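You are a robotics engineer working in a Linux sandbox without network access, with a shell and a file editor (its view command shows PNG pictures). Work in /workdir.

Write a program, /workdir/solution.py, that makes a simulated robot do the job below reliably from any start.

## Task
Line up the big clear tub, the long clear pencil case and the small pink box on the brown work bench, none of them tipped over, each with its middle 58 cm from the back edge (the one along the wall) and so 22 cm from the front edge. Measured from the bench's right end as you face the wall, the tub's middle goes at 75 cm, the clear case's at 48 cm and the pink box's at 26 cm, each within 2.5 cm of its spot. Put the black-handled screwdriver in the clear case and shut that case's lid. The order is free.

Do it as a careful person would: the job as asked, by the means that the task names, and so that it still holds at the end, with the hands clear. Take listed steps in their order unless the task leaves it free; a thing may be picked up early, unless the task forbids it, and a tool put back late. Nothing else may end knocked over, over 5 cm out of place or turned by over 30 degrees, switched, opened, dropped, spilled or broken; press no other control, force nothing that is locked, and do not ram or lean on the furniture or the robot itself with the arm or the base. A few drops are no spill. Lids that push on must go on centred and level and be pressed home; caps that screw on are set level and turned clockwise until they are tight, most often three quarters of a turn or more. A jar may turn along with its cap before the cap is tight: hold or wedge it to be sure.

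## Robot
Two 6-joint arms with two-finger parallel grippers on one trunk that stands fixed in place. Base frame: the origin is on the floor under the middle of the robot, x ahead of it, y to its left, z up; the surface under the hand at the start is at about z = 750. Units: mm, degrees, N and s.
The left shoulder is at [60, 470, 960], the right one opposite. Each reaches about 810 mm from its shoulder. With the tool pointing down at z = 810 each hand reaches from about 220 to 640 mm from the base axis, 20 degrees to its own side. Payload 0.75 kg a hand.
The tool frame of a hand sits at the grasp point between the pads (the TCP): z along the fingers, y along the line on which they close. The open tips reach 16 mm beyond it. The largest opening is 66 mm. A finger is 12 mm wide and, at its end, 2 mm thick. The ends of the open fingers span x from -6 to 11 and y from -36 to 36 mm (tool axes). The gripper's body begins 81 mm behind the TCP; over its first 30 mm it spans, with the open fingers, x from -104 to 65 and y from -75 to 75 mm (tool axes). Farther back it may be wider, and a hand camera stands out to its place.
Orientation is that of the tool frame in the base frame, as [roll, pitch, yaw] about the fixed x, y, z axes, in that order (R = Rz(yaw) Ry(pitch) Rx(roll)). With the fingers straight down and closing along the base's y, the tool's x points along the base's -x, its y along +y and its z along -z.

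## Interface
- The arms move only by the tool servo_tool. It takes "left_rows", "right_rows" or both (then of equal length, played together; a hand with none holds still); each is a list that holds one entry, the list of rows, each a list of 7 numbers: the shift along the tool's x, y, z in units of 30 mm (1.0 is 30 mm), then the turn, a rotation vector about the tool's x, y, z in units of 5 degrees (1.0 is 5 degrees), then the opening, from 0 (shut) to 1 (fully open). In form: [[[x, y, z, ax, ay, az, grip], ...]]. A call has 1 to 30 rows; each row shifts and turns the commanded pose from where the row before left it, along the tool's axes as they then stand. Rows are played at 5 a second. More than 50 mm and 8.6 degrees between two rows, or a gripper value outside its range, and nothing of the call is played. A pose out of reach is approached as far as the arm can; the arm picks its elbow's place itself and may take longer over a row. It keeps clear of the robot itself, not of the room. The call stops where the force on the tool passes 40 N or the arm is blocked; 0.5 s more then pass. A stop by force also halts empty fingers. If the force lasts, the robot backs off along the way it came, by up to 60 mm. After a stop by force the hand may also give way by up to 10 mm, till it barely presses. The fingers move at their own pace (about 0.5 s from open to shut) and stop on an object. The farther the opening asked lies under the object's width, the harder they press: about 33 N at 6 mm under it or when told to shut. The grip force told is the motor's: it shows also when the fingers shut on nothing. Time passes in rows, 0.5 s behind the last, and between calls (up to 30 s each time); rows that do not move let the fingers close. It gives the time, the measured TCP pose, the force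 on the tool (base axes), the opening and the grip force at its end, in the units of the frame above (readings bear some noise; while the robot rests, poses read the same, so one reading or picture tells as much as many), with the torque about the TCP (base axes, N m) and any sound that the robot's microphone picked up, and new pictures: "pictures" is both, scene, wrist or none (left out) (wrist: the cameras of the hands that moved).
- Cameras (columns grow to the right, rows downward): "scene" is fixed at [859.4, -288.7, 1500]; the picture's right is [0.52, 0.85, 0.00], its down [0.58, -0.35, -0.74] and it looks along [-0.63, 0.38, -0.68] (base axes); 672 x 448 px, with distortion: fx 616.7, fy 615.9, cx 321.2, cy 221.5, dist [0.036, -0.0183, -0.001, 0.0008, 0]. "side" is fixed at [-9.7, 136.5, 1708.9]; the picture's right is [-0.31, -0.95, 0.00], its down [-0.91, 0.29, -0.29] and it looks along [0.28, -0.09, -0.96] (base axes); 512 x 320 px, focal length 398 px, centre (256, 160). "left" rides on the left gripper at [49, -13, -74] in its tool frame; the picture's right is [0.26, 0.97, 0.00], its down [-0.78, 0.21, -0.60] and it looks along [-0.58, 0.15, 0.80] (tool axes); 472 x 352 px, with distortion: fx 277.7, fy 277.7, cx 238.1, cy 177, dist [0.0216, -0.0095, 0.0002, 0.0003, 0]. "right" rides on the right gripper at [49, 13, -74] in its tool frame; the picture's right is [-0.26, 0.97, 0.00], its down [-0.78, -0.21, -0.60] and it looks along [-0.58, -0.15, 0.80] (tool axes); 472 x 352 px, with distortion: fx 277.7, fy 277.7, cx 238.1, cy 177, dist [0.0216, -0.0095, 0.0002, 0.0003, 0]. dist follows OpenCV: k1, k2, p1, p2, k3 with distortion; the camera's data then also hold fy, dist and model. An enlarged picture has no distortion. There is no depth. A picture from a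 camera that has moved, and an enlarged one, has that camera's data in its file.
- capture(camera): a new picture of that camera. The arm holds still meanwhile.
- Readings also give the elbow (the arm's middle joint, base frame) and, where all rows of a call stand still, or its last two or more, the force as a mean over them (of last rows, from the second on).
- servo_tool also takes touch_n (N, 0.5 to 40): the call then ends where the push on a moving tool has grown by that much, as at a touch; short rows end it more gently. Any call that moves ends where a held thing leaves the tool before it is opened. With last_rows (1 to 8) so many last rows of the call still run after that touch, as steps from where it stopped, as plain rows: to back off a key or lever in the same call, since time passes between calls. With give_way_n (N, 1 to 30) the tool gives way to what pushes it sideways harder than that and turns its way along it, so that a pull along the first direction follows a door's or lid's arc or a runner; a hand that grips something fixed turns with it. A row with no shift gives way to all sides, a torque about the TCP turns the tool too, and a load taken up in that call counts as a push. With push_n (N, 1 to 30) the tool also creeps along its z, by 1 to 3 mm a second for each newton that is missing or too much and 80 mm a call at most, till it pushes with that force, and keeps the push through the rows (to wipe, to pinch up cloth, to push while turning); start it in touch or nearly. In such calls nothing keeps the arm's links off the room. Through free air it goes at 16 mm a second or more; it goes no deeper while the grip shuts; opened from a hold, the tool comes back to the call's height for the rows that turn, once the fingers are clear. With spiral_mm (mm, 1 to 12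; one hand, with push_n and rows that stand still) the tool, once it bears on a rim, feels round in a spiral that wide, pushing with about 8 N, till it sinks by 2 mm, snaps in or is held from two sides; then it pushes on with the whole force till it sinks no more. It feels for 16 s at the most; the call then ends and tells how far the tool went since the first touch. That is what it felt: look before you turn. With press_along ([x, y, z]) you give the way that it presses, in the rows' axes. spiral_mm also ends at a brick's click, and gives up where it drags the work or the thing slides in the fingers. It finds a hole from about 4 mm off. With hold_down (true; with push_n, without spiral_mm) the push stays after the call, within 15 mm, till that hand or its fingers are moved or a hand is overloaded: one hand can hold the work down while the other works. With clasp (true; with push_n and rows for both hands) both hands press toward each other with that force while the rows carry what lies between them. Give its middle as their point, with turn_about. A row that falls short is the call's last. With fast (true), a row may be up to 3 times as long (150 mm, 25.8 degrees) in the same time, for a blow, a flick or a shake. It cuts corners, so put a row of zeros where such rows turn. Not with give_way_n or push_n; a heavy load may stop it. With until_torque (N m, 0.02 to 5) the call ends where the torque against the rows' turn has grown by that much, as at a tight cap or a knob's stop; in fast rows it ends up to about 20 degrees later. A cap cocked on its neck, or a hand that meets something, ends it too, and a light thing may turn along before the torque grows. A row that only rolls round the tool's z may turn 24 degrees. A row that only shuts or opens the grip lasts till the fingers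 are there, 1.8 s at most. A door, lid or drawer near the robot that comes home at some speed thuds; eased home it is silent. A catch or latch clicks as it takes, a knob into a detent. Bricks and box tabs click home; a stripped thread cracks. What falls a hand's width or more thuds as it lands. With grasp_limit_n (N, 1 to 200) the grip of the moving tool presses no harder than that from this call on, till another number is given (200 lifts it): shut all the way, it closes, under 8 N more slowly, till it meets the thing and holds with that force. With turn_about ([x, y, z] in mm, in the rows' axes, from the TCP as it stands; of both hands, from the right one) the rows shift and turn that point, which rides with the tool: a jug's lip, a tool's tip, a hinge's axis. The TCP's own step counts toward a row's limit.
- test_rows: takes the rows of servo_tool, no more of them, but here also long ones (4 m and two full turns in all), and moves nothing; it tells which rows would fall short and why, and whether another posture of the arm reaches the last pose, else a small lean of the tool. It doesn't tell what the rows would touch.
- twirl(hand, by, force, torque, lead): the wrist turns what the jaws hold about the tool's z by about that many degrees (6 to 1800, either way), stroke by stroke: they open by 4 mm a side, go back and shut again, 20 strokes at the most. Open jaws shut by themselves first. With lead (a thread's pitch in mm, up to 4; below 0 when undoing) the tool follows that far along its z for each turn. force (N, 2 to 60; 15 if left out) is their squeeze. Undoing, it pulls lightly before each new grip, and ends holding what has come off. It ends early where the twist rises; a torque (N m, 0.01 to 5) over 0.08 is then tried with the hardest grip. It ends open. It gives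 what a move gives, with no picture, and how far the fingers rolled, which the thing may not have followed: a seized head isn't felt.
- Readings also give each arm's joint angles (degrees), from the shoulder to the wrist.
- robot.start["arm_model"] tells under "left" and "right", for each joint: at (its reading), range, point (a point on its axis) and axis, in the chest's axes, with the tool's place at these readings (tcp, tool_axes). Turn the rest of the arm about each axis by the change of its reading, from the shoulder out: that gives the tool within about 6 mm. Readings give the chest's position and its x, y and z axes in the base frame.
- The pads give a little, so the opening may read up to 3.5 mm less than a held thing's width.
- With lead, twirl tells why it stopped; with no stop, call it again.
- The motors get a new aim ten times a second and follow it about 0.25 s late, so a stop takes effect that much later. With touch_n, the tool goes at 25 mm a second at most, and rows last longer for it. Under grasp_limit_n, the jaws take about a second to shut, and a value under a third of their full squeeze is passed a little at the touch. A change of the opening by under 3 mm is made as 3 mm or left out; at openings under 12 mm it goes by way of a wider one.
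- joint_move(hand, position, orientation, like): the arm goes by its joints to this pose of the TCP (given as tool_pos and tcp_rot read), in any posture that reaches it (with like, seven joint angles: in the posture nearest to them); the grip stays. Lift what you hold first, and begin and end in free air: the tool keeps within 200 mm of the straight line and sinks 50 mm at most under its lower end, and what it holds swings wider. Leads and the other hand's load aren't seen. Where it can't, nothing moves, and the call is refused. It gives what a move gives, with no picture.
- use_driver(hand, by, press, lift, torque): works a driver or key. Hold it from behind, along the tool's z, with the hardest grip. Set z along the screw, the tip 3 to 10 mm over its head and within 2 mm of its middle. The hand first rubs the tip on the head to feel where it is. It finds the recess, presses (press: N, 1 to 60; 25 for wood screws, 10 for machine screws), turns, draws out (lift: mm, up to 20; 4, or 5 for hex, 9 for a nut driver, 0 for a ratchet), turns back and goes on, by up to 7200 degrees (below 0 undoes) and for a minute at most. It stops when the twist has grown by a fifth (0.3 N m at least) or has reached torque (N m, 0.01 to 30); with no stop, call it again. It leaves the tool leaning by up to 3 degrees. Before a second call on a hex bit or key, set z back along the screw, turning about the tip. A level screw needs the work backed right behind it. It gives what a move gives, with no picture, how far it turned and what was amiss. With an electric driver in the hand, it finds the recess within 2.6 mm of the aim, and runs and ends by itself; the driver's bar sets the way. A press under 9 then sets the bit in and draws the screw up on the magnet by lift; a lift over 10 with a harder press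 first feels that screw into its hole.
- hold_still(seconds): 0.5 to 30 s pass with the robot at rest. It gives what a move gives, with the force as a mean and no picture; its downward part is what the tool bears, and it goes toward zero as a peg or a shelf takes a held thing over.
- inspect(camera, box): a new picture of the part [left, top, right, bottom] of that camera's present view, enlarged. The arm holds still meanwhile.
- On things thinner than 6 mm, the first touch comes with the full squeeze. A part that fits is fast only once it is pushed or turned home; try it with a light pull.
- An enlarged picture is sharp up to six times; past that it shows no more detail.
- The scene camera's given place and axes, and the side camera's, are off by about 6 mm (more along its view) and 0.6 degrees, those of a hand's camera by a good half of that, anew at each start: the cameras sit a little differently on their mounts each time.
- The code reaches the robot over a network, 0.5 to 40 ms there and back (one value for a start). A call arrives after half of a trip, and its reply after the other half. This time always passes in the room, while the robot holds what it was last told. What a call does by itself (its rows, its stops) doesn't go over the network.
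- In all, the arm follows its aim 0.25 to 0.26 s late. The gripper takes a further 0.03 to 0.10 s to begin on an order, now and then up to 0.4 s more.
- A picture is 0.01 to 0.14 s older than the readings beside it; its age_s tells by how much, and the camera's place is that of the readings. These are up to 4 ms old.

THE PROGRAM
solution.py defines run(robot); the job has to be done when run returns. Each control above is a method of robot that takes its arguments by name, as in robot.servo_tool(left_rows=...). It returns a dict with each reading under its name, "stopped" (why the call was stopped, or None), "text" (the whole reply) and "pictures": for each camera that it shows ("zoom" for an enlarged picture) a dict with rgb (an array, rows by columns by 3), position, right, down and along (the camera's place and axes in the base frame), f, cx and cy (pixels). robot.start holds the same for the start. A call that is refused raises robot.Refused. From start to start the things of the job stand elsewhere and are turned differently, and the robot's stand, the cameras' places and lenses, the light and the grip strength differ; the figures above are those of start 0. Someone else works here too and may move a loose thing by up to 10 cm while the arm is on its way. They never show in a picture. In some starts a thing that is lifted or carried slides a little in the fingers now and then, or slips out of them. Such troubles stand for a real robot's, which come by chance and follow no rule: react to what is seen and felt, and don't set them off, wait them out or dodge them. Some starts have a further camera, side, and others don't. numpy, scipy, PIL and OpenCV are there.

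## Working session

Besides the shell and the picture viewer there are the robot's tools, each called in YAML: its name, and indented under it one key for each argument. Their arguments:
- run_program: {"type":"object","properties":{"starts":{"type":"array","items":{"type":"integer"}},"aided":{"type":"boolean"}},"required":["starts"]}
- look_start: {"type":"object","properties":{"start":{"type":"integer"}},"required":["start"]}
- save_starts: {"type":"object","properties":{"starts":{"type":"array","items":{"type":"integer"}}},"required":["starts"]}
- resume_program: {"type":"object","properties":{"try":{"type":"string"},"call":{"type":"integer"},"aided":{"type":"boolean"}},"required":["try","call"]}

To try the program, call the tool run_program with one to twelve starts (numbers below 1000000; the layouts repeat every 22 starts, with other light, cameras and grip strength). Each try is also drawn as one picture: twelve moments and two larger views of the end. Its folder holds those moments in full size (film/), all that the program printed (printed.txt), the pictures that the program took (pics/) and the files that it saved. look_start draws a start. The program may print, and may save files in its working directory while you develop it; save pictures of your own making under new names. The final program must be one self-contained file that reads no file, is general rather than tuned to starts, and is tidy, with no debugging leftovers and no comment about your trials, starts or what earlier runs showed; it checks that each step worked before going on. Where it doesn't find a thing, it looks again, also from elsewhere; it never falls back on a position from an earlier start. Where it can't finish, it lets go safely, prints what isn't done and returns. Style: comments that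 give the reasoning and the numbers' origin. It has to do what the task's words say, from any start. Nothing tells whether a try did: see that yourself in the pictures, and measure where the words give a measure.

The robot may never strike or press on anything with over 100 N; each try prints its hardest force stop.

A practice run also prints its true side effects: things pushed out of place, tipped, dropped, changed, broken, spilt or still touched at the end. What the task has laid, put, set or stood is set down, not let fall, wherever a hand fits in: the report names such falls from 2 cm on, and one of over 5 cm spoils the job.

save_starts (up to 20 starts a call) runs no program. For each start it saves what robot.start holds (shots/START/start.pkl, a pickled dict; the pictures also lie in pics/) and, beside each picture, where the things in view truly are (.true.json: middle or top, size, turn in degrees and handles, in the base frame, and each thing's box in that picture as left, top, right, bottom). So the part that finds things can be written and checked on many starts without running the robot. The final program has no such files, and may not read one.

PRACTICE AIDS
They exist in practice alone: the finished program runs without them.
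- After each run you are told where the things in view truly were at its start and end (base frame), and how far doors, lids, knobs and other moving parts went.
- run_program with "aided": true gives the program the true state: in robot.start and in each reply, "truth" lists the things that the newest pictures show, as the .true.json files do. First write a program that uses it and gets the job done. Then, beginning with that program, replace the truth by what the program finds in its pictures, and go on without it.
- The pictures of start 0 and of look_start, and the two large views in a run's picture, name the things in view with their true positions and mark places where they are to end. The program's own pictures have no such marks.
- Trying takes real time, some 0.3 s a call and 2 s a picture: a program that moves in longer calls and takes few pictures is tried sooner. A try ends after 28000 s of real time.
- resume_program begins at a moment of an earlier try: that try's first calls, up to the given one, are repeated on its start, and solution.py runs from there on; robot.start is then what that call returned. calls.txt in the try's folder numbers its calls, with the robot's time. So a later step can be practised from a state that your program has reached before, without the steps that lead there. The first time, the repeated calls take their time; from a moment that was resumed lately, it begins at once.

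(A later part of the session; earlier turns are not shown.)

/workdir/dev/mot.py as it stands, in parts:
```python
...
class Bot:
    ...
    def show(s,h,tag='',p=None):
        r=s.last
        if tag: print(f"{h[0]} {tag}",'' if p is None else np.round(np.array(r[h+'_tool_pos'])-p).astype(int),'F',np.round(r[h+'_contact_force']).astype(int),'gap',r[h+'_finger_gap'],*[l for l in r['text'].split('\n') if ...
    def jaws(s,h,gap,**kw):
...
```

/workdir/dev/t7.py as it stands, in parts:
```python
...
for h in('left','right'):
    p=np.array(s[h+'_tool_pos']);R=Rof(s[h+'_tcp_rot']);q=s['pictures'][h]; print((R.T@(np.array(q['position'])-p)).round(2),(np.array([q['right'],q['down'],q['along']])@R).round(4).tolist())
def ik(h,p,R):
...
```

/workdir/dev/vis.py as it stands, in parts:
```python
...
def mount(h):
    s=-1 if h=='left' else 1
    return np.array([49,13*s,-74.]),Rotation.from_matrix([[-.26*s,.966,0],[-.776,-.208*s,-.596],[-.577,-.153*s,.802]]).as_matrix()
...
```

```bash
cd /workdir; cat > dev/p1_shapes.py <<'E'
"""Line up the tub, the pencil case and the pink box, put the screwdriver in the case and shut it.

Seeing: the outline of a 3-D model of each thing is fitted to colour edges in the pictures. One Kalman
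filter holds the places of the things and of the bench's corner, and the error of every camera and hand.
Handling: open boxes are pinched by a wall and carried just above the bench. The hinge is stiffer than the
case's hold on the bench, so one hand holds the case while the other pushes the lid over.
Control: look, do the first step that is still missing, look again; a failed step is simply missing still.

Units are mm and degrees. A pose on the bench is (x, y, yaw) in the base frame.
"""
from dataclasses import dataclass
from itertools import product

import cv2
import numpy as np
from scipy.linalg import block_diag
from scipy.spatial import cKDTree
from scipy.spatial.transform import Rotation

BENCH_Z = 750.0
# The middles' spots from the task, as (from the front edge, from the right end).
SPOTS = {"case": (220, 480), "pink box": (220, 260), "tub": (220, 750)}


class StepFailed(Exception):
    """A step did not go as planned; the job looks again and plans anew."""


# ---------------------------------------------------------------- geometry

def turn(rotvec):
    return cv2.Rodrigues(np.radians(np.asarray(rotvec, float)))[0]


def wrap(angle, period=360):
    return (angle + period / 2) % period - period / 2


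def place(points, pose):
    """Points of a thing's own frame (z up from the bench) in the base frame."""
    return np.asarray(points, float) @ turn([0, 0, pose[2]]).T + [pose[0], pose[1], BENCH_Z]


def beside(pose, x, y, yaw=0):
    """The pose that lies at (x, y, yaw) in the frame of `pose`."""
    return np.r_[place([x, y, 0], pose)[:2], pose[2] + yaw]


def relative(pose, frame):
    return np.r_[(np.r_[pose[:2] - frame[:2], 0] @ turn([0, 0, frame[2]]))[:2], wrap(pose[2] - frame[2])]


def along(corners, step, closed=True):
    """Evenly spaced points on a polygon, and their tangents."""
    corners = np.asarray(corners, float)
    if closed:
        corners = np.vstack([corners, corners[:1]])
    sides = np.diff(corners, axis=0)
    lengths = np.linalg.norm(sides, axis=1)
    run = np.r_[0, np.cumsum(lengths)]
    at = np.arange(step / 2, run[-1], step)
    i = np.searchsorted(run, at) - 1
    tangents = sides[i] / lengths[i, None]
    return corners[i] + tangents * (at - run[i])[:, None], tangents


def skin(ring, other, step=5):
    """Points on the surface stretched between two polygons."""
    layers = int(np.linalg.norm(ring - other, axis=1).max() / step) + 2
    return np.vstack([along(ring + k * (other - ring), step)[0] for k in np.linspace(0, 1, layers)])


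def rounded_rectangle(half_x, half_y, radius, z):
    angles = np.radians(np.arange(4)[:, None] * 90 + np.linspace(0, 90, 4)).ravel()
    x = np.repeat([1, -1, -1, 1], 4) * (half_x - radius) + radius * np.cos(angles)
    y = np.repeat([1, 1, -1, -1], 4) * (half_y - radius) + radius * np.sin(angles)
    return np.c_[x, y, np.full(16, z)]


def squircle(half, z):
    angles = np.radians(np.arange(0, 360, 7.5))
    x, y = np.cos(angles), np.sin(angles)
    radii = half / (np.abs(x) ** 3.25 + np.abs(y) ** 3.25) ** (1 / 3.25)
    return np.c_[radii * x, radii * y, np.full(len(angles), z)]


# ---------------------------------------------------------------- models (sizes measured on the things)

# Weights on log(red, green, blue) that make a thing brighter than what surrounds it. Ratios of channels
# ignore shadows and colour cast; wood is poor in blue, while plastic, steel and the floor are not.
PALE, DARK, WOOD = (-0.7, 0, 1), (-1, 0, 0.6), (1, 0, -1)


@dataclass
class Shape:
    hulls: list                # convex parts, whose joint silhouette shows as a step in the tint
    tint: tuple
    contrast: float            # the step in the tint that counts as half an edge
    spacing: float             # of the outline's sample points
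    cloud: np.ndarray = None   # surface points, for clearances
    edges: tuple = ()          # (points, tangents) of further steps, the bright side on their left
    ridges: tuple = ()         # (points, tangents) of thin bright lines
    period: float = 360        # the turn after which it looks the same
    yaw_step: float = 6        # of the search; moves the outline's far end by about 5 mm a half step


@dataclass
class Box:
    """A shallow box with a hinged lid. Its long side runs along y; the hinge is on the +x side."""
    half_x: float
    half_y: float
    height: float

    def shape(self, lid_angle):
        def ring(z):
            return rounded_rectangle(self.half_x, self.half_y, 6.5, z)

        hinge = np.array([self.half_x + 0.5, 0, self.height])
        foot, rim = ring(0.7), ring(self.height)
        lid_rim, lid_top, lid_spine = [(points - hinge) @ turn([0, lid_angle, 0]).T + hinge for points in
                                       (rim, ring(self.height + 7), ring(self.height + 7) * [0, 1, 1])]
        cloud = np.vstack([skin(foot, rim), skin(lid_rim, lid_top), skin(lid_top, lid_spine)])
        if lid_angle == 0:
            return Shape([np.vstack([foot, lid_top])], PALE, 0.08, 5, cloud)
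        # The rim shows as a light line, except along the hinge.
        points, tangents = along(rounded_rectangle(self.half_x - 0.8, self.half_y - 0.8, 5.7, self.height), 5)
        free = points[:, 0] < self.half_x - 3
        return Shape([np.vstack([foot, rim]), np.vstack([lid_rim, lid_top])], PALE, 0.08, 5, cloud,
                     ridges=[(points[free], tangents[free])])


BOXES = {"case": Box(32.2, 97.3, 18.8), "pink box": Box(36.2, 51.7, 20.8)}
LID_OPEN = 115


def tub_shape():
    top, skirt, wall, foot = squircle(111.3, 103), squircle(111.3, 95.3), squircle(108, 95.3), squircle(90.3, 4)
    return Shape([np.vstack([top, skirt]), np.vstack([wall, foot])], PALE, 0.05, 8, skin(top, foot, 7),
                 period=90, yaw_step=15)


def screwdriver_shape():
    """134 mm long, its tip toward +x."""
    angles = np.radians(np.arange(0, 360, 30))
    rings = [np.c_[np.full(12, x), radius * np.cos(angles), 8 + radius * np.sin(angles)]
             for x, radius in ((-67, 5), (-62, 8.3), (-35, 9), (4, 7.8), (10, 3))]
    shaft = along([[13, 0, 8], [67, 0, 8]], 3, closed=False)
    cloud = np.vstack([skin(a, b) for a, b in zip(rings, rings[1:])] + [shaft[0]])
    return Shape([np.vstack(rings)], DARK, 0.2, 3, cloud, ridges=[shaft], yaw_step=8)


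def bench_shape(front=True, end=True):
    """The brown top's front edge and right end, in a frame at their corner."""
    lines = [[[0, 830, 0], [0, 10, 0]]] * front + [[[10, 0, 0], [780, 0, 0]]] * end
    return Shape([], WOOD, 0.15, 8, edges=[along(line, 8, closed=False) for line in lines], yaw_step=3)


# A finger is a wedge. Its cross-sections at the tip and 56 mm behind, in the tool frame, fingers shut:
FINGER_TIP = np.array([[0.5, 0.4, 16], [9.7, 0.4, 16], [9.7, 3, 16], [0.5, 3, 16]])
FINGER_ROOT = np.array([[-19, 5.6, -40], [22, 5.6, -40], [22, 23.5, -40], [-19, 12, -40]])
TIP = np.array([5.0, 0, 16])   # the point between the fingertips


def finger_rings(gap, length):
    rings = np.array([FINGER_TIP, FINGER_TIP + length / 56 * (FINGER_ROOT - FINGER_TIP)]) + [0, gap / 2, 0]
    return rings, rings * [1, -1, 1]


def fingers_shape(gap, length):
    return Shape([np.vstack(rings) for rings in finger_rings(gap, length)], DARK, 0.15, 2)


def hand_cloud(gap):
    """Surface points of the hand in the tool frame: the fingers on their way from `gap` to shut, and the
    body, a cross of the fingers' rail and the camera brackets whose spans the robot's description gives."""
    fingers = [skin(*rings, 6) for opening in (gap, 0) for rings in finger_rings(opening, 70)]
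    body = [[x, y, z] for x, y, z in product(np.linspace(-104, 65, 18), np.linspace(-75, 75, 16), (-81, -96, -111))
            if abs(x) < 28 or abs(y) < 28]
    return np.vstack(fingers + [body])

E
cat > dev/p2_see.py <<'E'

# ---------------------------------------------------------------- fitting models to pictures

NO_ERROR = np.zeros(6)


class View:
    """A picture with its camera. An `error` is how the camera truly lies against its given place: a
    rotation vector about `pivot`, then a shift. A hand's camera has the TCP as its pivot."""

    def __init__(self, camera, picture, eye=None, axes=None, pivot=None):
        self.camera = camera
        self.eye = np.array(picture["position"] if eye is None else eye, float)
        self.axes = picture_axes(picture) if axes is None else axes
        self.pivot = self.eye if pivot is None else pivot
        self.focal = np.array([picture["f"], picture.get("fy", picture["f"])])
        self.centre = np.array([picture["cx"], picture["cy"]])
        self.radial = picture.get("dist", (0, 0))[:2]
        self.logs = np.log(cv2.GaussianBlur(picture["rgb"].astype(np.float32), (0, 0), 0.7) + 8)
        self.usable = np.zeros(self.logs.shape[:2], bool)
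        self.usable[3:-3, 3:-3] = True
        # Nothing that is sought is deep blue, but the tub's loose lid is, and it has the tub's outline.
        self.hide(cv2.blur(self.logs[..., 2] - self.logs[..., 0], (3, 3)) > 0.6, 4)

    def hide(self, mask, margin):
        self.usable &= cv2.dilate(np.uint8(mask), np.ones((2 * margin + 1,) * 2, np.uint8)) == 0

    def channel(self, tint):
        return self.logs @ np.float32(tint)

    def local(self, points, error):
        return ((points - self.pivot - error[3:]) @ turn(error[:3]) + self.pivot - self.eye) @ self.axes.T

    def pixels(self, points, error):
        local = self.local(points, error)
        rays = local[..., :2] / np.maximum(local[..., 2:], 1)
        r2 = np.minimum((rays * rays).sum(-1, keepdims=True), 1.5)   # the lens model ends with the picture
        return rays * (1 + self.radial[0] * r2 + self.radial[1] * r2 * r2) * self.focal + self.centre

    def scale(self, pose):
        """Pixels per mm at a place on the bench."""
        return self.focal[0] / np.linalg.norm(place([0, 0, 0], pose) - self.eye)

    def shows(self, pixels):
        height, width = self.usable.shape
        column, row = np.clip(np.round(pixels), 0, [width - 1, height - 1]).astype(int).T
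        return self.usable[row, column]


def picture_axes(picture):
    return Rotation.from_matrix([picture["right"], picture["down"], picture["along"]]).as_matrix()


def outline(view, shape, pose, error):
    """The outline as the camera sees it: model points, tangents, pixels, outward normals, ridge flags."""
    def project(points):
        return view.pixels(place(points, pose), error)

    contours = [hull[cv2.convexHull(np.float32(project(hull)), clockwise=True, returnPoints=False).ravel()]
                for hull in shape.hulls]
    lines = []
    for contour in contours:
        points, tangents = along(contour, shape.spacing)
        pixels, free = project(points), np.ones(len(points), bool)
        for other in contours:
            if other is not contour:   # drop what the other part covers
                corners = project(other)
                normals = (np.roll(corners, -1, 0) - corners)[:, ::-1] * [-1, 1]
                normals /= np.maximum(np.hypot(*normals.T), 1e-9)[:, None]
                free &= (pixels @ normals.T - (corners * normals).sum(1)).max(1) > 0.5
        lines.append((points[free], tangents[free]))
    lines += [*shape.edges, *shape.ridges]
    points, tangents = (np.vstack(column) for column in zip(*lines))
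    is_ridge = np.arange(len(points)) >= len(points) - sum(len(p) for p, _ in shape.ridges)
    pixels = project(points)
    normals = (project(points + tangents) - pixels)[:, ::-1] * [-1, 1]
    return points, tangents, pixels, normals / np.maximum(np.hypot(*normals.T), 1e-9)[:, None], is_ridge


def search(view, shape, low, high, yaws, error, keep=4):
    """The poses, with their middle between `low` and `high`, where the outline lies best on edges."""
    scale = view.scale(np.r_[(low + high) / 2, 0])
    slack = int(np.clip(round(3.3 * scale), 1, 6))   # px, for the grid's steps and the camera's tilt
    channel = cv2.GaussianBlur(view.channel(shape.tint), (0, 0), 0.7)
    gx, gy = cv2.Sobel(channel, -1, 1, 0, scale=-0.25), cv2.Sobel(channel, -1, 0, 1, scale=-0.25)
    size = np.hypot(gx, gy) + 1e-6
    strength = size ** 2 / (size ** 2 + shape.contrast ** 2) * view.usable
    disc = cv2.getStructuringElement(cv2.MORPH_ELLIPSE, (2 * slack + 1,) * 2)
    maps = []
    for angle in np.arange(16) * np.pi / 8:   # one map of edges for each direction of the normal
        edges = np.float32(strength * np.maximum((gx * np.cos(angle) + gy * np.sin(angle)) / size, 0) ** 8)
        maps.append(cv2.GaussianBlur(cv2.dilate(cv2.blur(edges, (3, 3)), disc), (0, 0), slack / 2))
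    maps = np.array(maps) - np.mean(maps, 0)   # clutter has edges of all directions and so cancels
    maps[:, ~view.usable] = 0.1                # hidden points count a little
    height, width = view.usable.shape

    # Within a tile an eighth of the camera's distance wide, the outline only shifts with the thing.
    tile = 4 * int(np.clip(view.focal[0] / scale / 32, 6, 30))
    shifts = np.float32(list(product(np.arange(-tile / 2, tile / 2, 4), repeat=2)))
    found = []
    for x, y in product(*(np.arange(a + tile / 2, b + tile / 2, tile) for a, b in zip(low, high))):
        for yaw in yaws:
            points, _, pixels, normals, is_ridge = outline(view, shape, (x, y, yaw), error)
            if view.shows(pixels).mean() < 0.05:
                break
            use = np.flatnonzero(~is_ridge)[::1 + len(points) // 90]
            points, pixels, normals = place(points[use], (x, y, yaw)), pixels[use], normals[use]
            slopes = np.float32([view.pixels(points + step, error) - pixels for step in np.eye(3)[:2]])
            moved = (shifts @ slopes.reshape(2, -1)).reshape(len(shifts), -1, 2) + np.float32(pixels + 0.5)
            column, row = np.clip(moved, 0, np.float32([width - 1, height - 1])).astype(np.int32).transpose(2, 0, 1)
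            direction = np.round(np.arctan2(normals[:, 1], normals[:, 0]) * 8 / np.pi).astype(np.int32) % 16
            scores = maps.ravel()[(direction * height + row) * width + column].mean(1)
            found.append((scores.max(), *(shifts[scores.argmax()] + (x, y)), yaw))
    best = []
    for _, *pose in sorted(found, reverse=True)[:300]:
        if all(np.linalg.norm(pose[:2] - b[:2]) > 12 or abs(wrap(pose[2] - b[2], shape.period)) > 15 for b in best):
            best.append(np.array(pose))
    return best[:keep]


@dataclass
class Fit:
    state: np.ndarray         # the pose (3 numbers) and the camera's error (6)
    information: np.ndarray   # what the edges tell about the state, as A and b of: x'Ax/2 - b'x
    pull: np.ndarray
    score: float              # 0 to 1: how much of the visible outline lies on edges
    visible: float            # the share of the outline that is in the picture


def measure(view, shape, state, reach):
    """Find the edge within `reach` px of each outline point, and linearise those offsets."""
    points, tangents, pixels, normals, is_ridge = outline(view, shape, state[:3], state[3:])
    shown = view.shows(pixels)
    if shown.sum() < 12:
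        return None
    points, tangents, pixels, normals, is_ridge = (a[shown] for a in (points, tangents, pixels, normals, is_ridge))
    flank = int(np.clip(round(1.6 * view.scale(state[:3])), 2, 5))   # px from a ridge to the ground beside it
    across = np.arange(-reach - 1 - flank, reach + 2 + flank)[:, None, None] * normals[:, None, None]
    lengthwise = np.array([-2, 0, 2])[:, None] * (normals[:, ::-1] * [1, -1])[:, None, None]
    grid = np.float32(pixels[:, None, None] + across + lengthwise).reshape(len(points), -1, 2)
    profiles = cv2.remap(view.channel(shape.tint), grid, None, cv2.INTER_LINEAR, borderMode=cv2.BORDER_REPLICATE)
    profiles = profiles.reshape(len(points), -1, 3).mean(2)

    def at(k):
        return profiles[:, flank + k:flank + k + 2 * reach + 3]

    ridge = at(0) - 0.75 * np.maximum(at(-flank), at(flank)) - 0.25 * np.minimum(at(-flank), at(flank))
    response = np.maximum(np.where(is_ridge[:, None], ridge, at(-1) - at(1)), 0)
    before, here, after = response[:, :-2], response[:, 1:-1], response[:, 2:]
    strength = here ** 2 / (here ** 2 + shape.contrast ** 2) * (here >= before) * (here >= after)
    nearness = np.exp(-np.linspace(-1, 1, 2 * reach + 1) ** 2)
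    best = np.arange(len(points)), (strength * nearness).argmax(1)
    bend = np.minimum(before[best] - 2 * here[best] + after[best], -1e-6)
    offsets = best[1] - reach + np.clip(0.5 * (before[best] - after[best]) / bend, -0.5, 0.5)

    slopes = np.array([((view.pixels(place(points, s[:3]), s[3:]) - pixels) * normals).sum(1) / 0.05
                       for s in state + 0.05 * np.eye(9)]).T
    weights = (strength * nearness)[best] / (1 + (2 * offsets / reach) ** 2) / (reach / 2) ** 2
    information = (slopes.T * weights) @ slopes

    # A geometric mean over the sides along x, those along y and the ridges: an outline that has slid
    # along a long side still matches that side, but must not score well.
    hits = strength[best] * np.exp(-(offsets / 1.5) ** 2 / 2)
    kinds = np.where(is_ridge, 2, np.abs(tangents[:, 1]) > 0.7)
    groups = [hits[kinds == kind] for kind in np.unique(kinds)]
    score = np.exp(np.average([np.log(g.mean() + 0.02) for g in groups], weights=[len(g) ** 0.5 for g in groups]))
    return Fit(state, information, information @ state + (slopes.T * weights) @ offsets, score, shown.mean())


def align(view, shape, start, mean, covariance, reaches):
    """Gauss-Newton from `start` onto the edges, under a Gaussian prior. None if it leaves the picture."""
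    prior, state = np.linalg.inv(covariance), start
    for reach in reaches:
        fit = measure(view, shape, state, reach)
        if fit is None:
            return None
        state = np.linalg.solve(fit.information + prior, fit.pull + prior @ mean)
    return measure(view, shape, state, 3)


# ---------------------------------------------------------------- what is known

# Standard errors, degrees and mm, from the robot's description.
FIXED_ERROR = np.repeat([0.5, 4.0], 3)
HAND_ERROR = np.repeat([2.5, 3.5], 3)
PLAY = np.repeat([0.5, 1.0], 3)                                     # of a hand, from picture to picture
MODEL_ERROR = np.diag(np.r_[1, 1, 0.5, [0.1] * 3, [0.5] * 3] ** 2)  # keeps one fit from counting as exact
UNKNOWN = np.diag(np.array([150.0, 150, 60]) ** 2)
WORK_AREA = np.array([150.0, -650]), np.array([750.0, 550])         # all that the hands can reach
SEEN, SURE = 0.45, 0.58   # scores that confirm an expected place, and that establish a new one


class World:
    """A Kalman filter over the poses of the things and the bench, and the errors of the cameras. A thing
    that two cameras see ties them together, so the spots end up in the frame in which the hands work."""

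    def __init__(self):
        self.shapes = {name: box.shape(LID_OPEN) for name, box in BOXES.items()}
        self.shapes.update(tub=tub_shape(), screwdriver=screwdriver_shape())
        blocks = {name: UNKNOWN for name in [*self.shapes, "bench"]}
        blocks.update({name: np.diag(FIXED_ERROR ** 2) for name in ("scene", "side")})
        blocks.update({name: np.diag(HAND_ERROR ** 2) for name in ("left", "right")})
        ends = np.cumsum([len(block) for block in blocks.values()])
        self.slots = {name: np.arange(end - len(blocks[name]), end) for name, end in zip(blocks, ends)}
        self.mean, self.covariance = np.zeros(ends[-1]), block_diag(*blocks.values())
        self.found = set()

    def __getitem__(self, name):
        return self.mean[self.slots[name]]

    def spot(self, name):
        return beside(self["bench"], *SPOTS[name])

    def miss(self, name):
        return np.linalg.norm(self[name][:2] - self.spot(name)[:2])

    def cloud(self, name, pose=None):
        return place(self.shapes[name].cloud, self[name] if pose is None else pose)

    def fade(self, name, kept, fresh):
        slot = self.slots[name]
        self.covariance[slot] *= kept
        self.covariance[:, slot] *= kept
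        self.covariance[np.ix_(slot, slot)] += fresh

    def moved_to(self, name, pose):
        """The thing has been moved; `pose` only says where to look for it."""
        self.mean[self.slots[name]] = pose
        self.fade(name, 0, UNKNOWN)

    def hand_moved(self, hand, distance, angle):
        """A hand's error changes with the posture: it is mostly new after 1.5 m or 150 degrees."""
        kept = np.exp(-distance / 1500 - angle / 150)
        self.mean[self.slots[hand]] *= kept
        self.fade(hand, kept, np.diag((1 - kept ** 2) * HAND_ERROR ** 2 + PLAY ** 2))

    def prior(self, name, camera):
        slot = np.r_[self.slots[name], self.slots[camera]]
        return slot, self.mean[slot], self.covariance[np.ix_(slot, slot)] + MODEL_ERROR

    def surprise(self, name, camera, fit):
        """Chi-square of a fit against what is known."""
        _, mean, covariance = self.prior(name, camera)
        gain = np.linalg.solve(np.eye(9) + fit.information @ covariance, fit.pull - fit.information @ mean)
        misfit = mean + covariance @ gain - fit.state
        return gain @ covariance @ gain + misfit @ fit.information @ misfit

    def absorb(self, name, camera, fit):
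        slot, mean, covariance = self.prior(name, camera)
        gain = self.covariance[:, slot] @ np.linalg.inv(np.eye(9) + fit.information @ covariance)
        self.mean = self.mean + gain @ (fit.pull - fit.information @ mean)
        self.covariance = self.covariance - gain @ fit.information @ self.covariance[slot]
        self.covariance = (self.covariance + self.covariance.T) / 2
        self.found.add(name)

    def best_fit(self, view, name, shape, low, high, yaws):
        """The best of the fits from the expected pose and from the places that a search turns up."""
        _, mean, covariance = self.prior(name, view.camera)
        loose = block_diag(np.diag([15.0 ** 2, 15 ** 2, 10 ** 2]), covariance[3:, 3:])
        starts = [mean[:3]] * (name in self.found) + search(view, shape, low, high, yaws, mean[3:])
        fits = []
        for pose in starts:
            state = np.r_[pose[:2], mean[2] + wrap(pose[2] - mean[2], shape.period), mean[3:]]
            first = np.clip(8 * view.scale(pose), 4, 14)
            fits.append(align(view, shape, state, state, loose, np.geomspace(first, 3, 8).round().astype(int)))
        return max((fit for fit in fits if fit and fit.visible > 0.2), default=None,
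                   key=lambda fit: fit.score * min(1, fit.visible + 0.5) ** 0.5)

    def sight(self, view, name):
        """Look for a thing in a picture and take in what is seen. True if it is there."""
        shape, pose = self.shapes[name], self[name]
        if name in self.found:   # somebody may have pushed it by 10 cm, turning it as well
            low, high, turns = pose[:2] - 130, pose[:2] + 130, np.arange(-48, 49, shape.yaw_step)
        else:
            low, high, turns = *WORK_AREA, np.arange(0, shape.period, shape.yaw_step)
        fit = self.best_fit(view, name, shape, low, high, pose[2] + turns)
        if fit is None:
            return False
        expected = (name in self.found and np.linalg.norm(fit.state[:2] - pose[:2]) < 30
                    and self.surprise(name, view.camera, fit) < 30)
        if fit.score < (SEEN if expected else SURE):
            return False
        if not expected:
            self.moved_to(name, fit.state[:3])
        self.absorb(name, view.camera, fit)
        return True

    def sight_bench(self, view):
        """The same for the bench's edges. Seen from outside, an edge is hidden by the robot's own plate
        or hard to tell from the slab's lower edge, so only cameras on its inner side count."""
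        if "bench" in self.found:
            _, mean, covariance = self.prior("bench", view.camera)
            front, end = relative(np.r_[view.eye[:2], 0], mean[:3])[:2] > 0
            if not (front or end):
                return False
            fit = align(view, bench_shape(front, end), mean, mean, covariance, (16, 12, 8, 6, 4, 3, 3))
        else:
            fit = self.best_fit(view, "bench", bench_shape(), view.eye[:2] - 260, view.eye[:2], (-6, -3, 0, 3, 6))
        if fit is None or fit.score < SEEN:
            return False
        if "bench" not in self.found:
            self.moved_to("bench", fit.state[:3])
        elif self.surprise("bench", view.camera, fit) > 30:
            return False
        self.absorb("bench", view.camera, fit)
        return True

E
cat > dev/p3_arm.py <<'E'

# ---------------------------------------------------------------- the arms

TRAVEL_Z = 915   # TCP height for crossing: the tub's rim (854), the tips (16), the arm's lag and a margin
WIDE = 66


def attitude(heading, tilt=0, lean=0):
    """The tool's axes. With all zero the fingers point down and close along y. `tilt` swings the tips
    toward the heading; `lean` rolls the hand about the heading."""
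    return Rotation.from_euler("ZXY", [heading, lean, -tilt], degrees=True).as_matrix() @ np.diag([-1.0, 1, -1])


@dataclass
class Stance:
    """A pose of the tool."""
    position: np.ndarray
    axes: np.ndarray

    @classmethod
    def of_tips(cls, tips, *angles):
        return cls(tips - attitude(*angles) @ TIP, attitude(*angles))

    def shifted(self, x=0, y=0, z=0):
        return Stance(self.position + [x, y, z], self.axes)

    def backed(self, distance):
        return Stance(self.position - distance * self.axes[:, 2], self.axes)

    def carry(self, points):
        return points @ self.axes.T + self.position


class Arm:
    def __init__(self, robot, world, name):
        self.robot, self.world, self.name = robot, world, name
        self.side = 1 if name == "left" else -1
        self.shoulder = np.array([60.0, 470 * self.side, 960])
        self.reply, self.opening = robot.start, WIDE
        self.last_look = self.here()
        # The camera in the tool frame, as described; calibrate() finds how it truly sits.
        self.mount = Stance(np.array([49.0, -13 * self.side, -74]), picture_axes(dict(
            right=[0.256 * self.side, 0.967, 0], down=[-0.775, 0.205 * self.side, -0.597],
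            along=[-0.578, 0.153 * self.side, 0.802])))
        self.mount_error = NO_ERROR

    def reading(self, key):
        return np.array(self.reply[f"{self.name}_{key}"], float)

    def here(self):
        """The tool's true pose: the reading, corrected by the hand's error."""
        error = self.world[self.name]
        axes = Rotation.from_euler("xyz", self.reading("tcp_rot"), degrees=True).as_matrix()
        return Stance(self.reading("tool_pos") + error[3:], turn(error[:3]) @ axes)

    # -- reach (lengths from the arm's model: upper arm 305, forearm 297, wrist to TCP 200)

    def to_wrist(self, stance):
        return stance.backed(200).position - self.shoulder

    def strain(self, stance):
        """0 for an easy posture, 1 or more near a stretched elbow, a joint limit or a straight wrist."""
        wrist = self.to_wrist(stance)
        span = np.linalg.norm(wrist)
        slope = np.arcsin(wrist[2] / span) - np.arccos(np.clip((span ** 2 + 297 ** 2 - 305 ** 2) / (594 * span), -1, 1))
        forearm = Rotation.from_euler("ZY", [np.arctan2(wrist[1], wrist[0]), np.pi / 2 - slope]).as_matrix()
        local = forearm.T @ stance.axes
        pitch = np.degrees(np.arccos(np.clip(local[2, 2], -1, 1)))
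        swivel, roll = np.degrees([np.arctan2(local[1, 2], local[0, 2]), np.arctan2(local[2, 1], -local[2, 0])])
        return max(0, (span - 555) / 40, (35 - pitch) / 20, (pitch - 108) / 15, (abs(roll) - 140) / 22,
                   (abs(swivel) - 50) / 25)

    def within_reach(self, stance):
        """The stance, drawn toward the shoulder as far as is needed to keep the elbow bent."""
        wrist = self.to_wrist(stance)
        room = np.sqrt(580 ** 2 - wrist[2] ** 2) / np.linalg.norm(wrist[:2])
        return stance.shifted(*(wrist[:2] * min(0, room - 1)))

    # -- moving

    def angles(self, stance):
        """Heading, lean and tilt. The heading is taken round the arm's own direction, so that turning
        from one heading to another never runs the wrist's roll into its stop."""
        angles = Rotation.from_matrix(stance.axes @ np.diag([-1.0, 1, -1])).as_euler("ZXY", degrees=True)
        wrist = self.to_wrist(stance)
        outward = np.degrees(np.arctan2(wrist[1], wrist[0]))
        return np.r_[outward + wrap(angles[0] - outward), angles[1:]]

    def rows(self, start, end, step, turn_step):
        first, last = self.angles(start), self.angles(end)
        shift = end.position - start.position
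        count = int(max(np.linalg.norm(shift) / step, np.abs(last - first).sum() / turn_step)) + 1
        frames = Rotation.from_euler("ZXY", np.linspace(first, last, count + 1), degrees=True).as_matrix()
        frames = frames @ np.diag([-1.0, 1, -1])
        return [[*(a.T @ shift / count / 30).tolist(),
                 *(Rotation.from_matrix(a.T @ b).as_rotvec(degrees=True) / 5).tolist(), self.opening / WIDE]
                for a, b in zip(frames, frames[1:])]

    def can_follow(self, stances):
        """The robot's own verdict; it also knows its plate and the other arm."""
        rows = [row for a, b in zip([self.here(), *stances], stances) for row in self.rows(a, b, 400, 60)]
        try:
            return "fall short" not in self.robot.test_rows(**{f"{self.name}_rows": [rows[:30]]})["text"]
        except self.robot.Refused:
            return False

    def play(self, rows):
        for i in range(0, len(rows), 30):
            self.reply = self.robot.servo_tool(**{f"{self.name}_rows": [rows[i:i + 30]]})
            if self.reply["stopped"]:
                raise StepFailed(f"the {self.name} arm was stopped: {self.reply['stopped']}")

    def move(self, stance, step=40, tries=1):
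        """Rows add to the commanded pose, so sending what is missing again takes up the joints' friction."""
        for _ in range(tries):
            self.play(self.rows(self.here(), stance, step, 7))
            if np.linalg.norm(self.here().position - stance.position) < 3:
                break

    def glide(self, stance, step=12, press=14):
        """Follow a straight line in short calls, each aimed from where the hand has truly got to: after a
        reversal the soft joints lag by up to 25 mm, which would bend one long move. It ends short where
        something bears the hand with `press` N."""
        start = self.here().position
        length = np.linalg.norm(stance.position - start)
        way = (stance.position - start) / max(length, 1e-6)
        for _ in range(int((length + 30) / step) + 2):
            before = self.here().position
            if np.linalg.norm(stance.position - before) < 2:
                break
            self.move(Stance(start + way * np.clip((before - start) @ way + step, 0, length), stance.axes), step=8)
            stuck = (self.here().position - before) @ way < step / 3
            if stuck and way[2] < -0.5 and self.reading("contact_force")[2] > press:
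                break

    def rise(self):
        """Straight up, out of whatever the fingers stand in, and on to the height for crossing."""
        height = self.here().position[2]
        if height < BENCH_Z + 50:
            self.glide(self.here().shifted(z=BENCH_Z + 55 - height))
        for _ in range(3):
            height = self.here().position[2]
            if height < TRAVEL_Z - 15:
                self.move(self.here().shifted(z=TRAVEL_Z - height))

    def travel(self, stance, opening=WIDE):
        self.rise()
        self.opening = opening
        above = stance.shifted(z=max(0, TRAVEL_Z - stance.position[2]))
        self.move(above, step=45)
        if above.position[2] > stance.position[2]:
            self.move(stance)

    def rest(self):
        """Beside the work, clear of the other arm."""
        stance = Stance(np.array([300.0, 470 * self.side, 1020]), attitude(0))
        if np.linalg.norm(self.here().position - stance.position) > 40:
            self.travel(stance)

    def grip(self, opening):
        self.opening = opening
        self.play([[0, 0, 0, 0, 0, 0, opening / WIDE]])

    # -- the hand's camera

    def capture(self):
        return self.robot.capture(camera=self.name)["pictures"][self.name]

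    def finger_view(self, picture):
        """The picture in the tool frame (raised to the bench's height, where models stand)."""
        return View(self.name, picture, self.mount.position + [0, 0, BENCH_Z], self.mount.axes)

    def calibrate(self, pictures):
        """The camera sits some mm off on its mount; the outline of the open fingers tells by how much.
        In the mean of several pictures the fingers stay sharp while the background evens out."""
        view = self.finger_view(dict(pictures[0], rgb=np.mean([p["rgb"] for p in pictures], 0)))
        view.usable[290:] = False   # further back the fingers are no plain wedges
        prior = np.diag(np.repeat([0.001, 0.25, 3], 3) ** 2)
        fits = [align(view, fingers_shape(WIDE, 56), np.r_[np.zeros(6), shift], np.zeros(9), prior, (14, 9, 6, 4, 3, 3))
                for shift in [np.zeros(3), *(5 * self.mount.axes), *(-5 * self.mount.axes)]]
        best = max(filter(None, fits), key=lambda fit: fit.score, default=None)
        if best and best.score > SEEN:
            self.mount_error = best.state[3:]

    def view(self, picture=None):
        picture = picture or self.capture()
        axes = picture_axes(picture).T @ self.mount.axes
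        tool = Stance(picture["position"] - axes @ self.mount.position, axes)
        angle = np.degrees(Rotation.from_matrix(self.last_look.axes.T @ axes).magnitude())
        self.world.hand_moved(self.name, np.linalg.norm(tool.position - self.last_look.position), angle)
        self.last_look = tool
        view = View(self.name, picture, tool.carry(self.mount.position + self.mount_error[3:]),
                    self.mount.axes @ turn(self.mount_error[:3]).T @ axes.T, tool.position)
        own, mask = self.finger_view(picture), np.zeros(view.usable.shape, np.uint8)
        for hull in fingers_shape(self.reading("finger_gap"), 80).hulls:
            corners = own.pixels(hull + [0, 0, BENCH_Z], self.mount_error)
            cv2.fillConvexPoly(mask, cv2.convexHull(np.int32(corners)), 1)
        view.hide(mask, 6)
        return view

    def watching(self, point, axes, distance):
        """The stance that has `point` in the free upper part of the picture, `distance` past the TCP."""
        offset = np.array([49 - 0.3 * (distance + 74), 0, distance])
        return self.within_reach(Stance(point - axes @ offset, axes))

E
```

```text
(no output)
```

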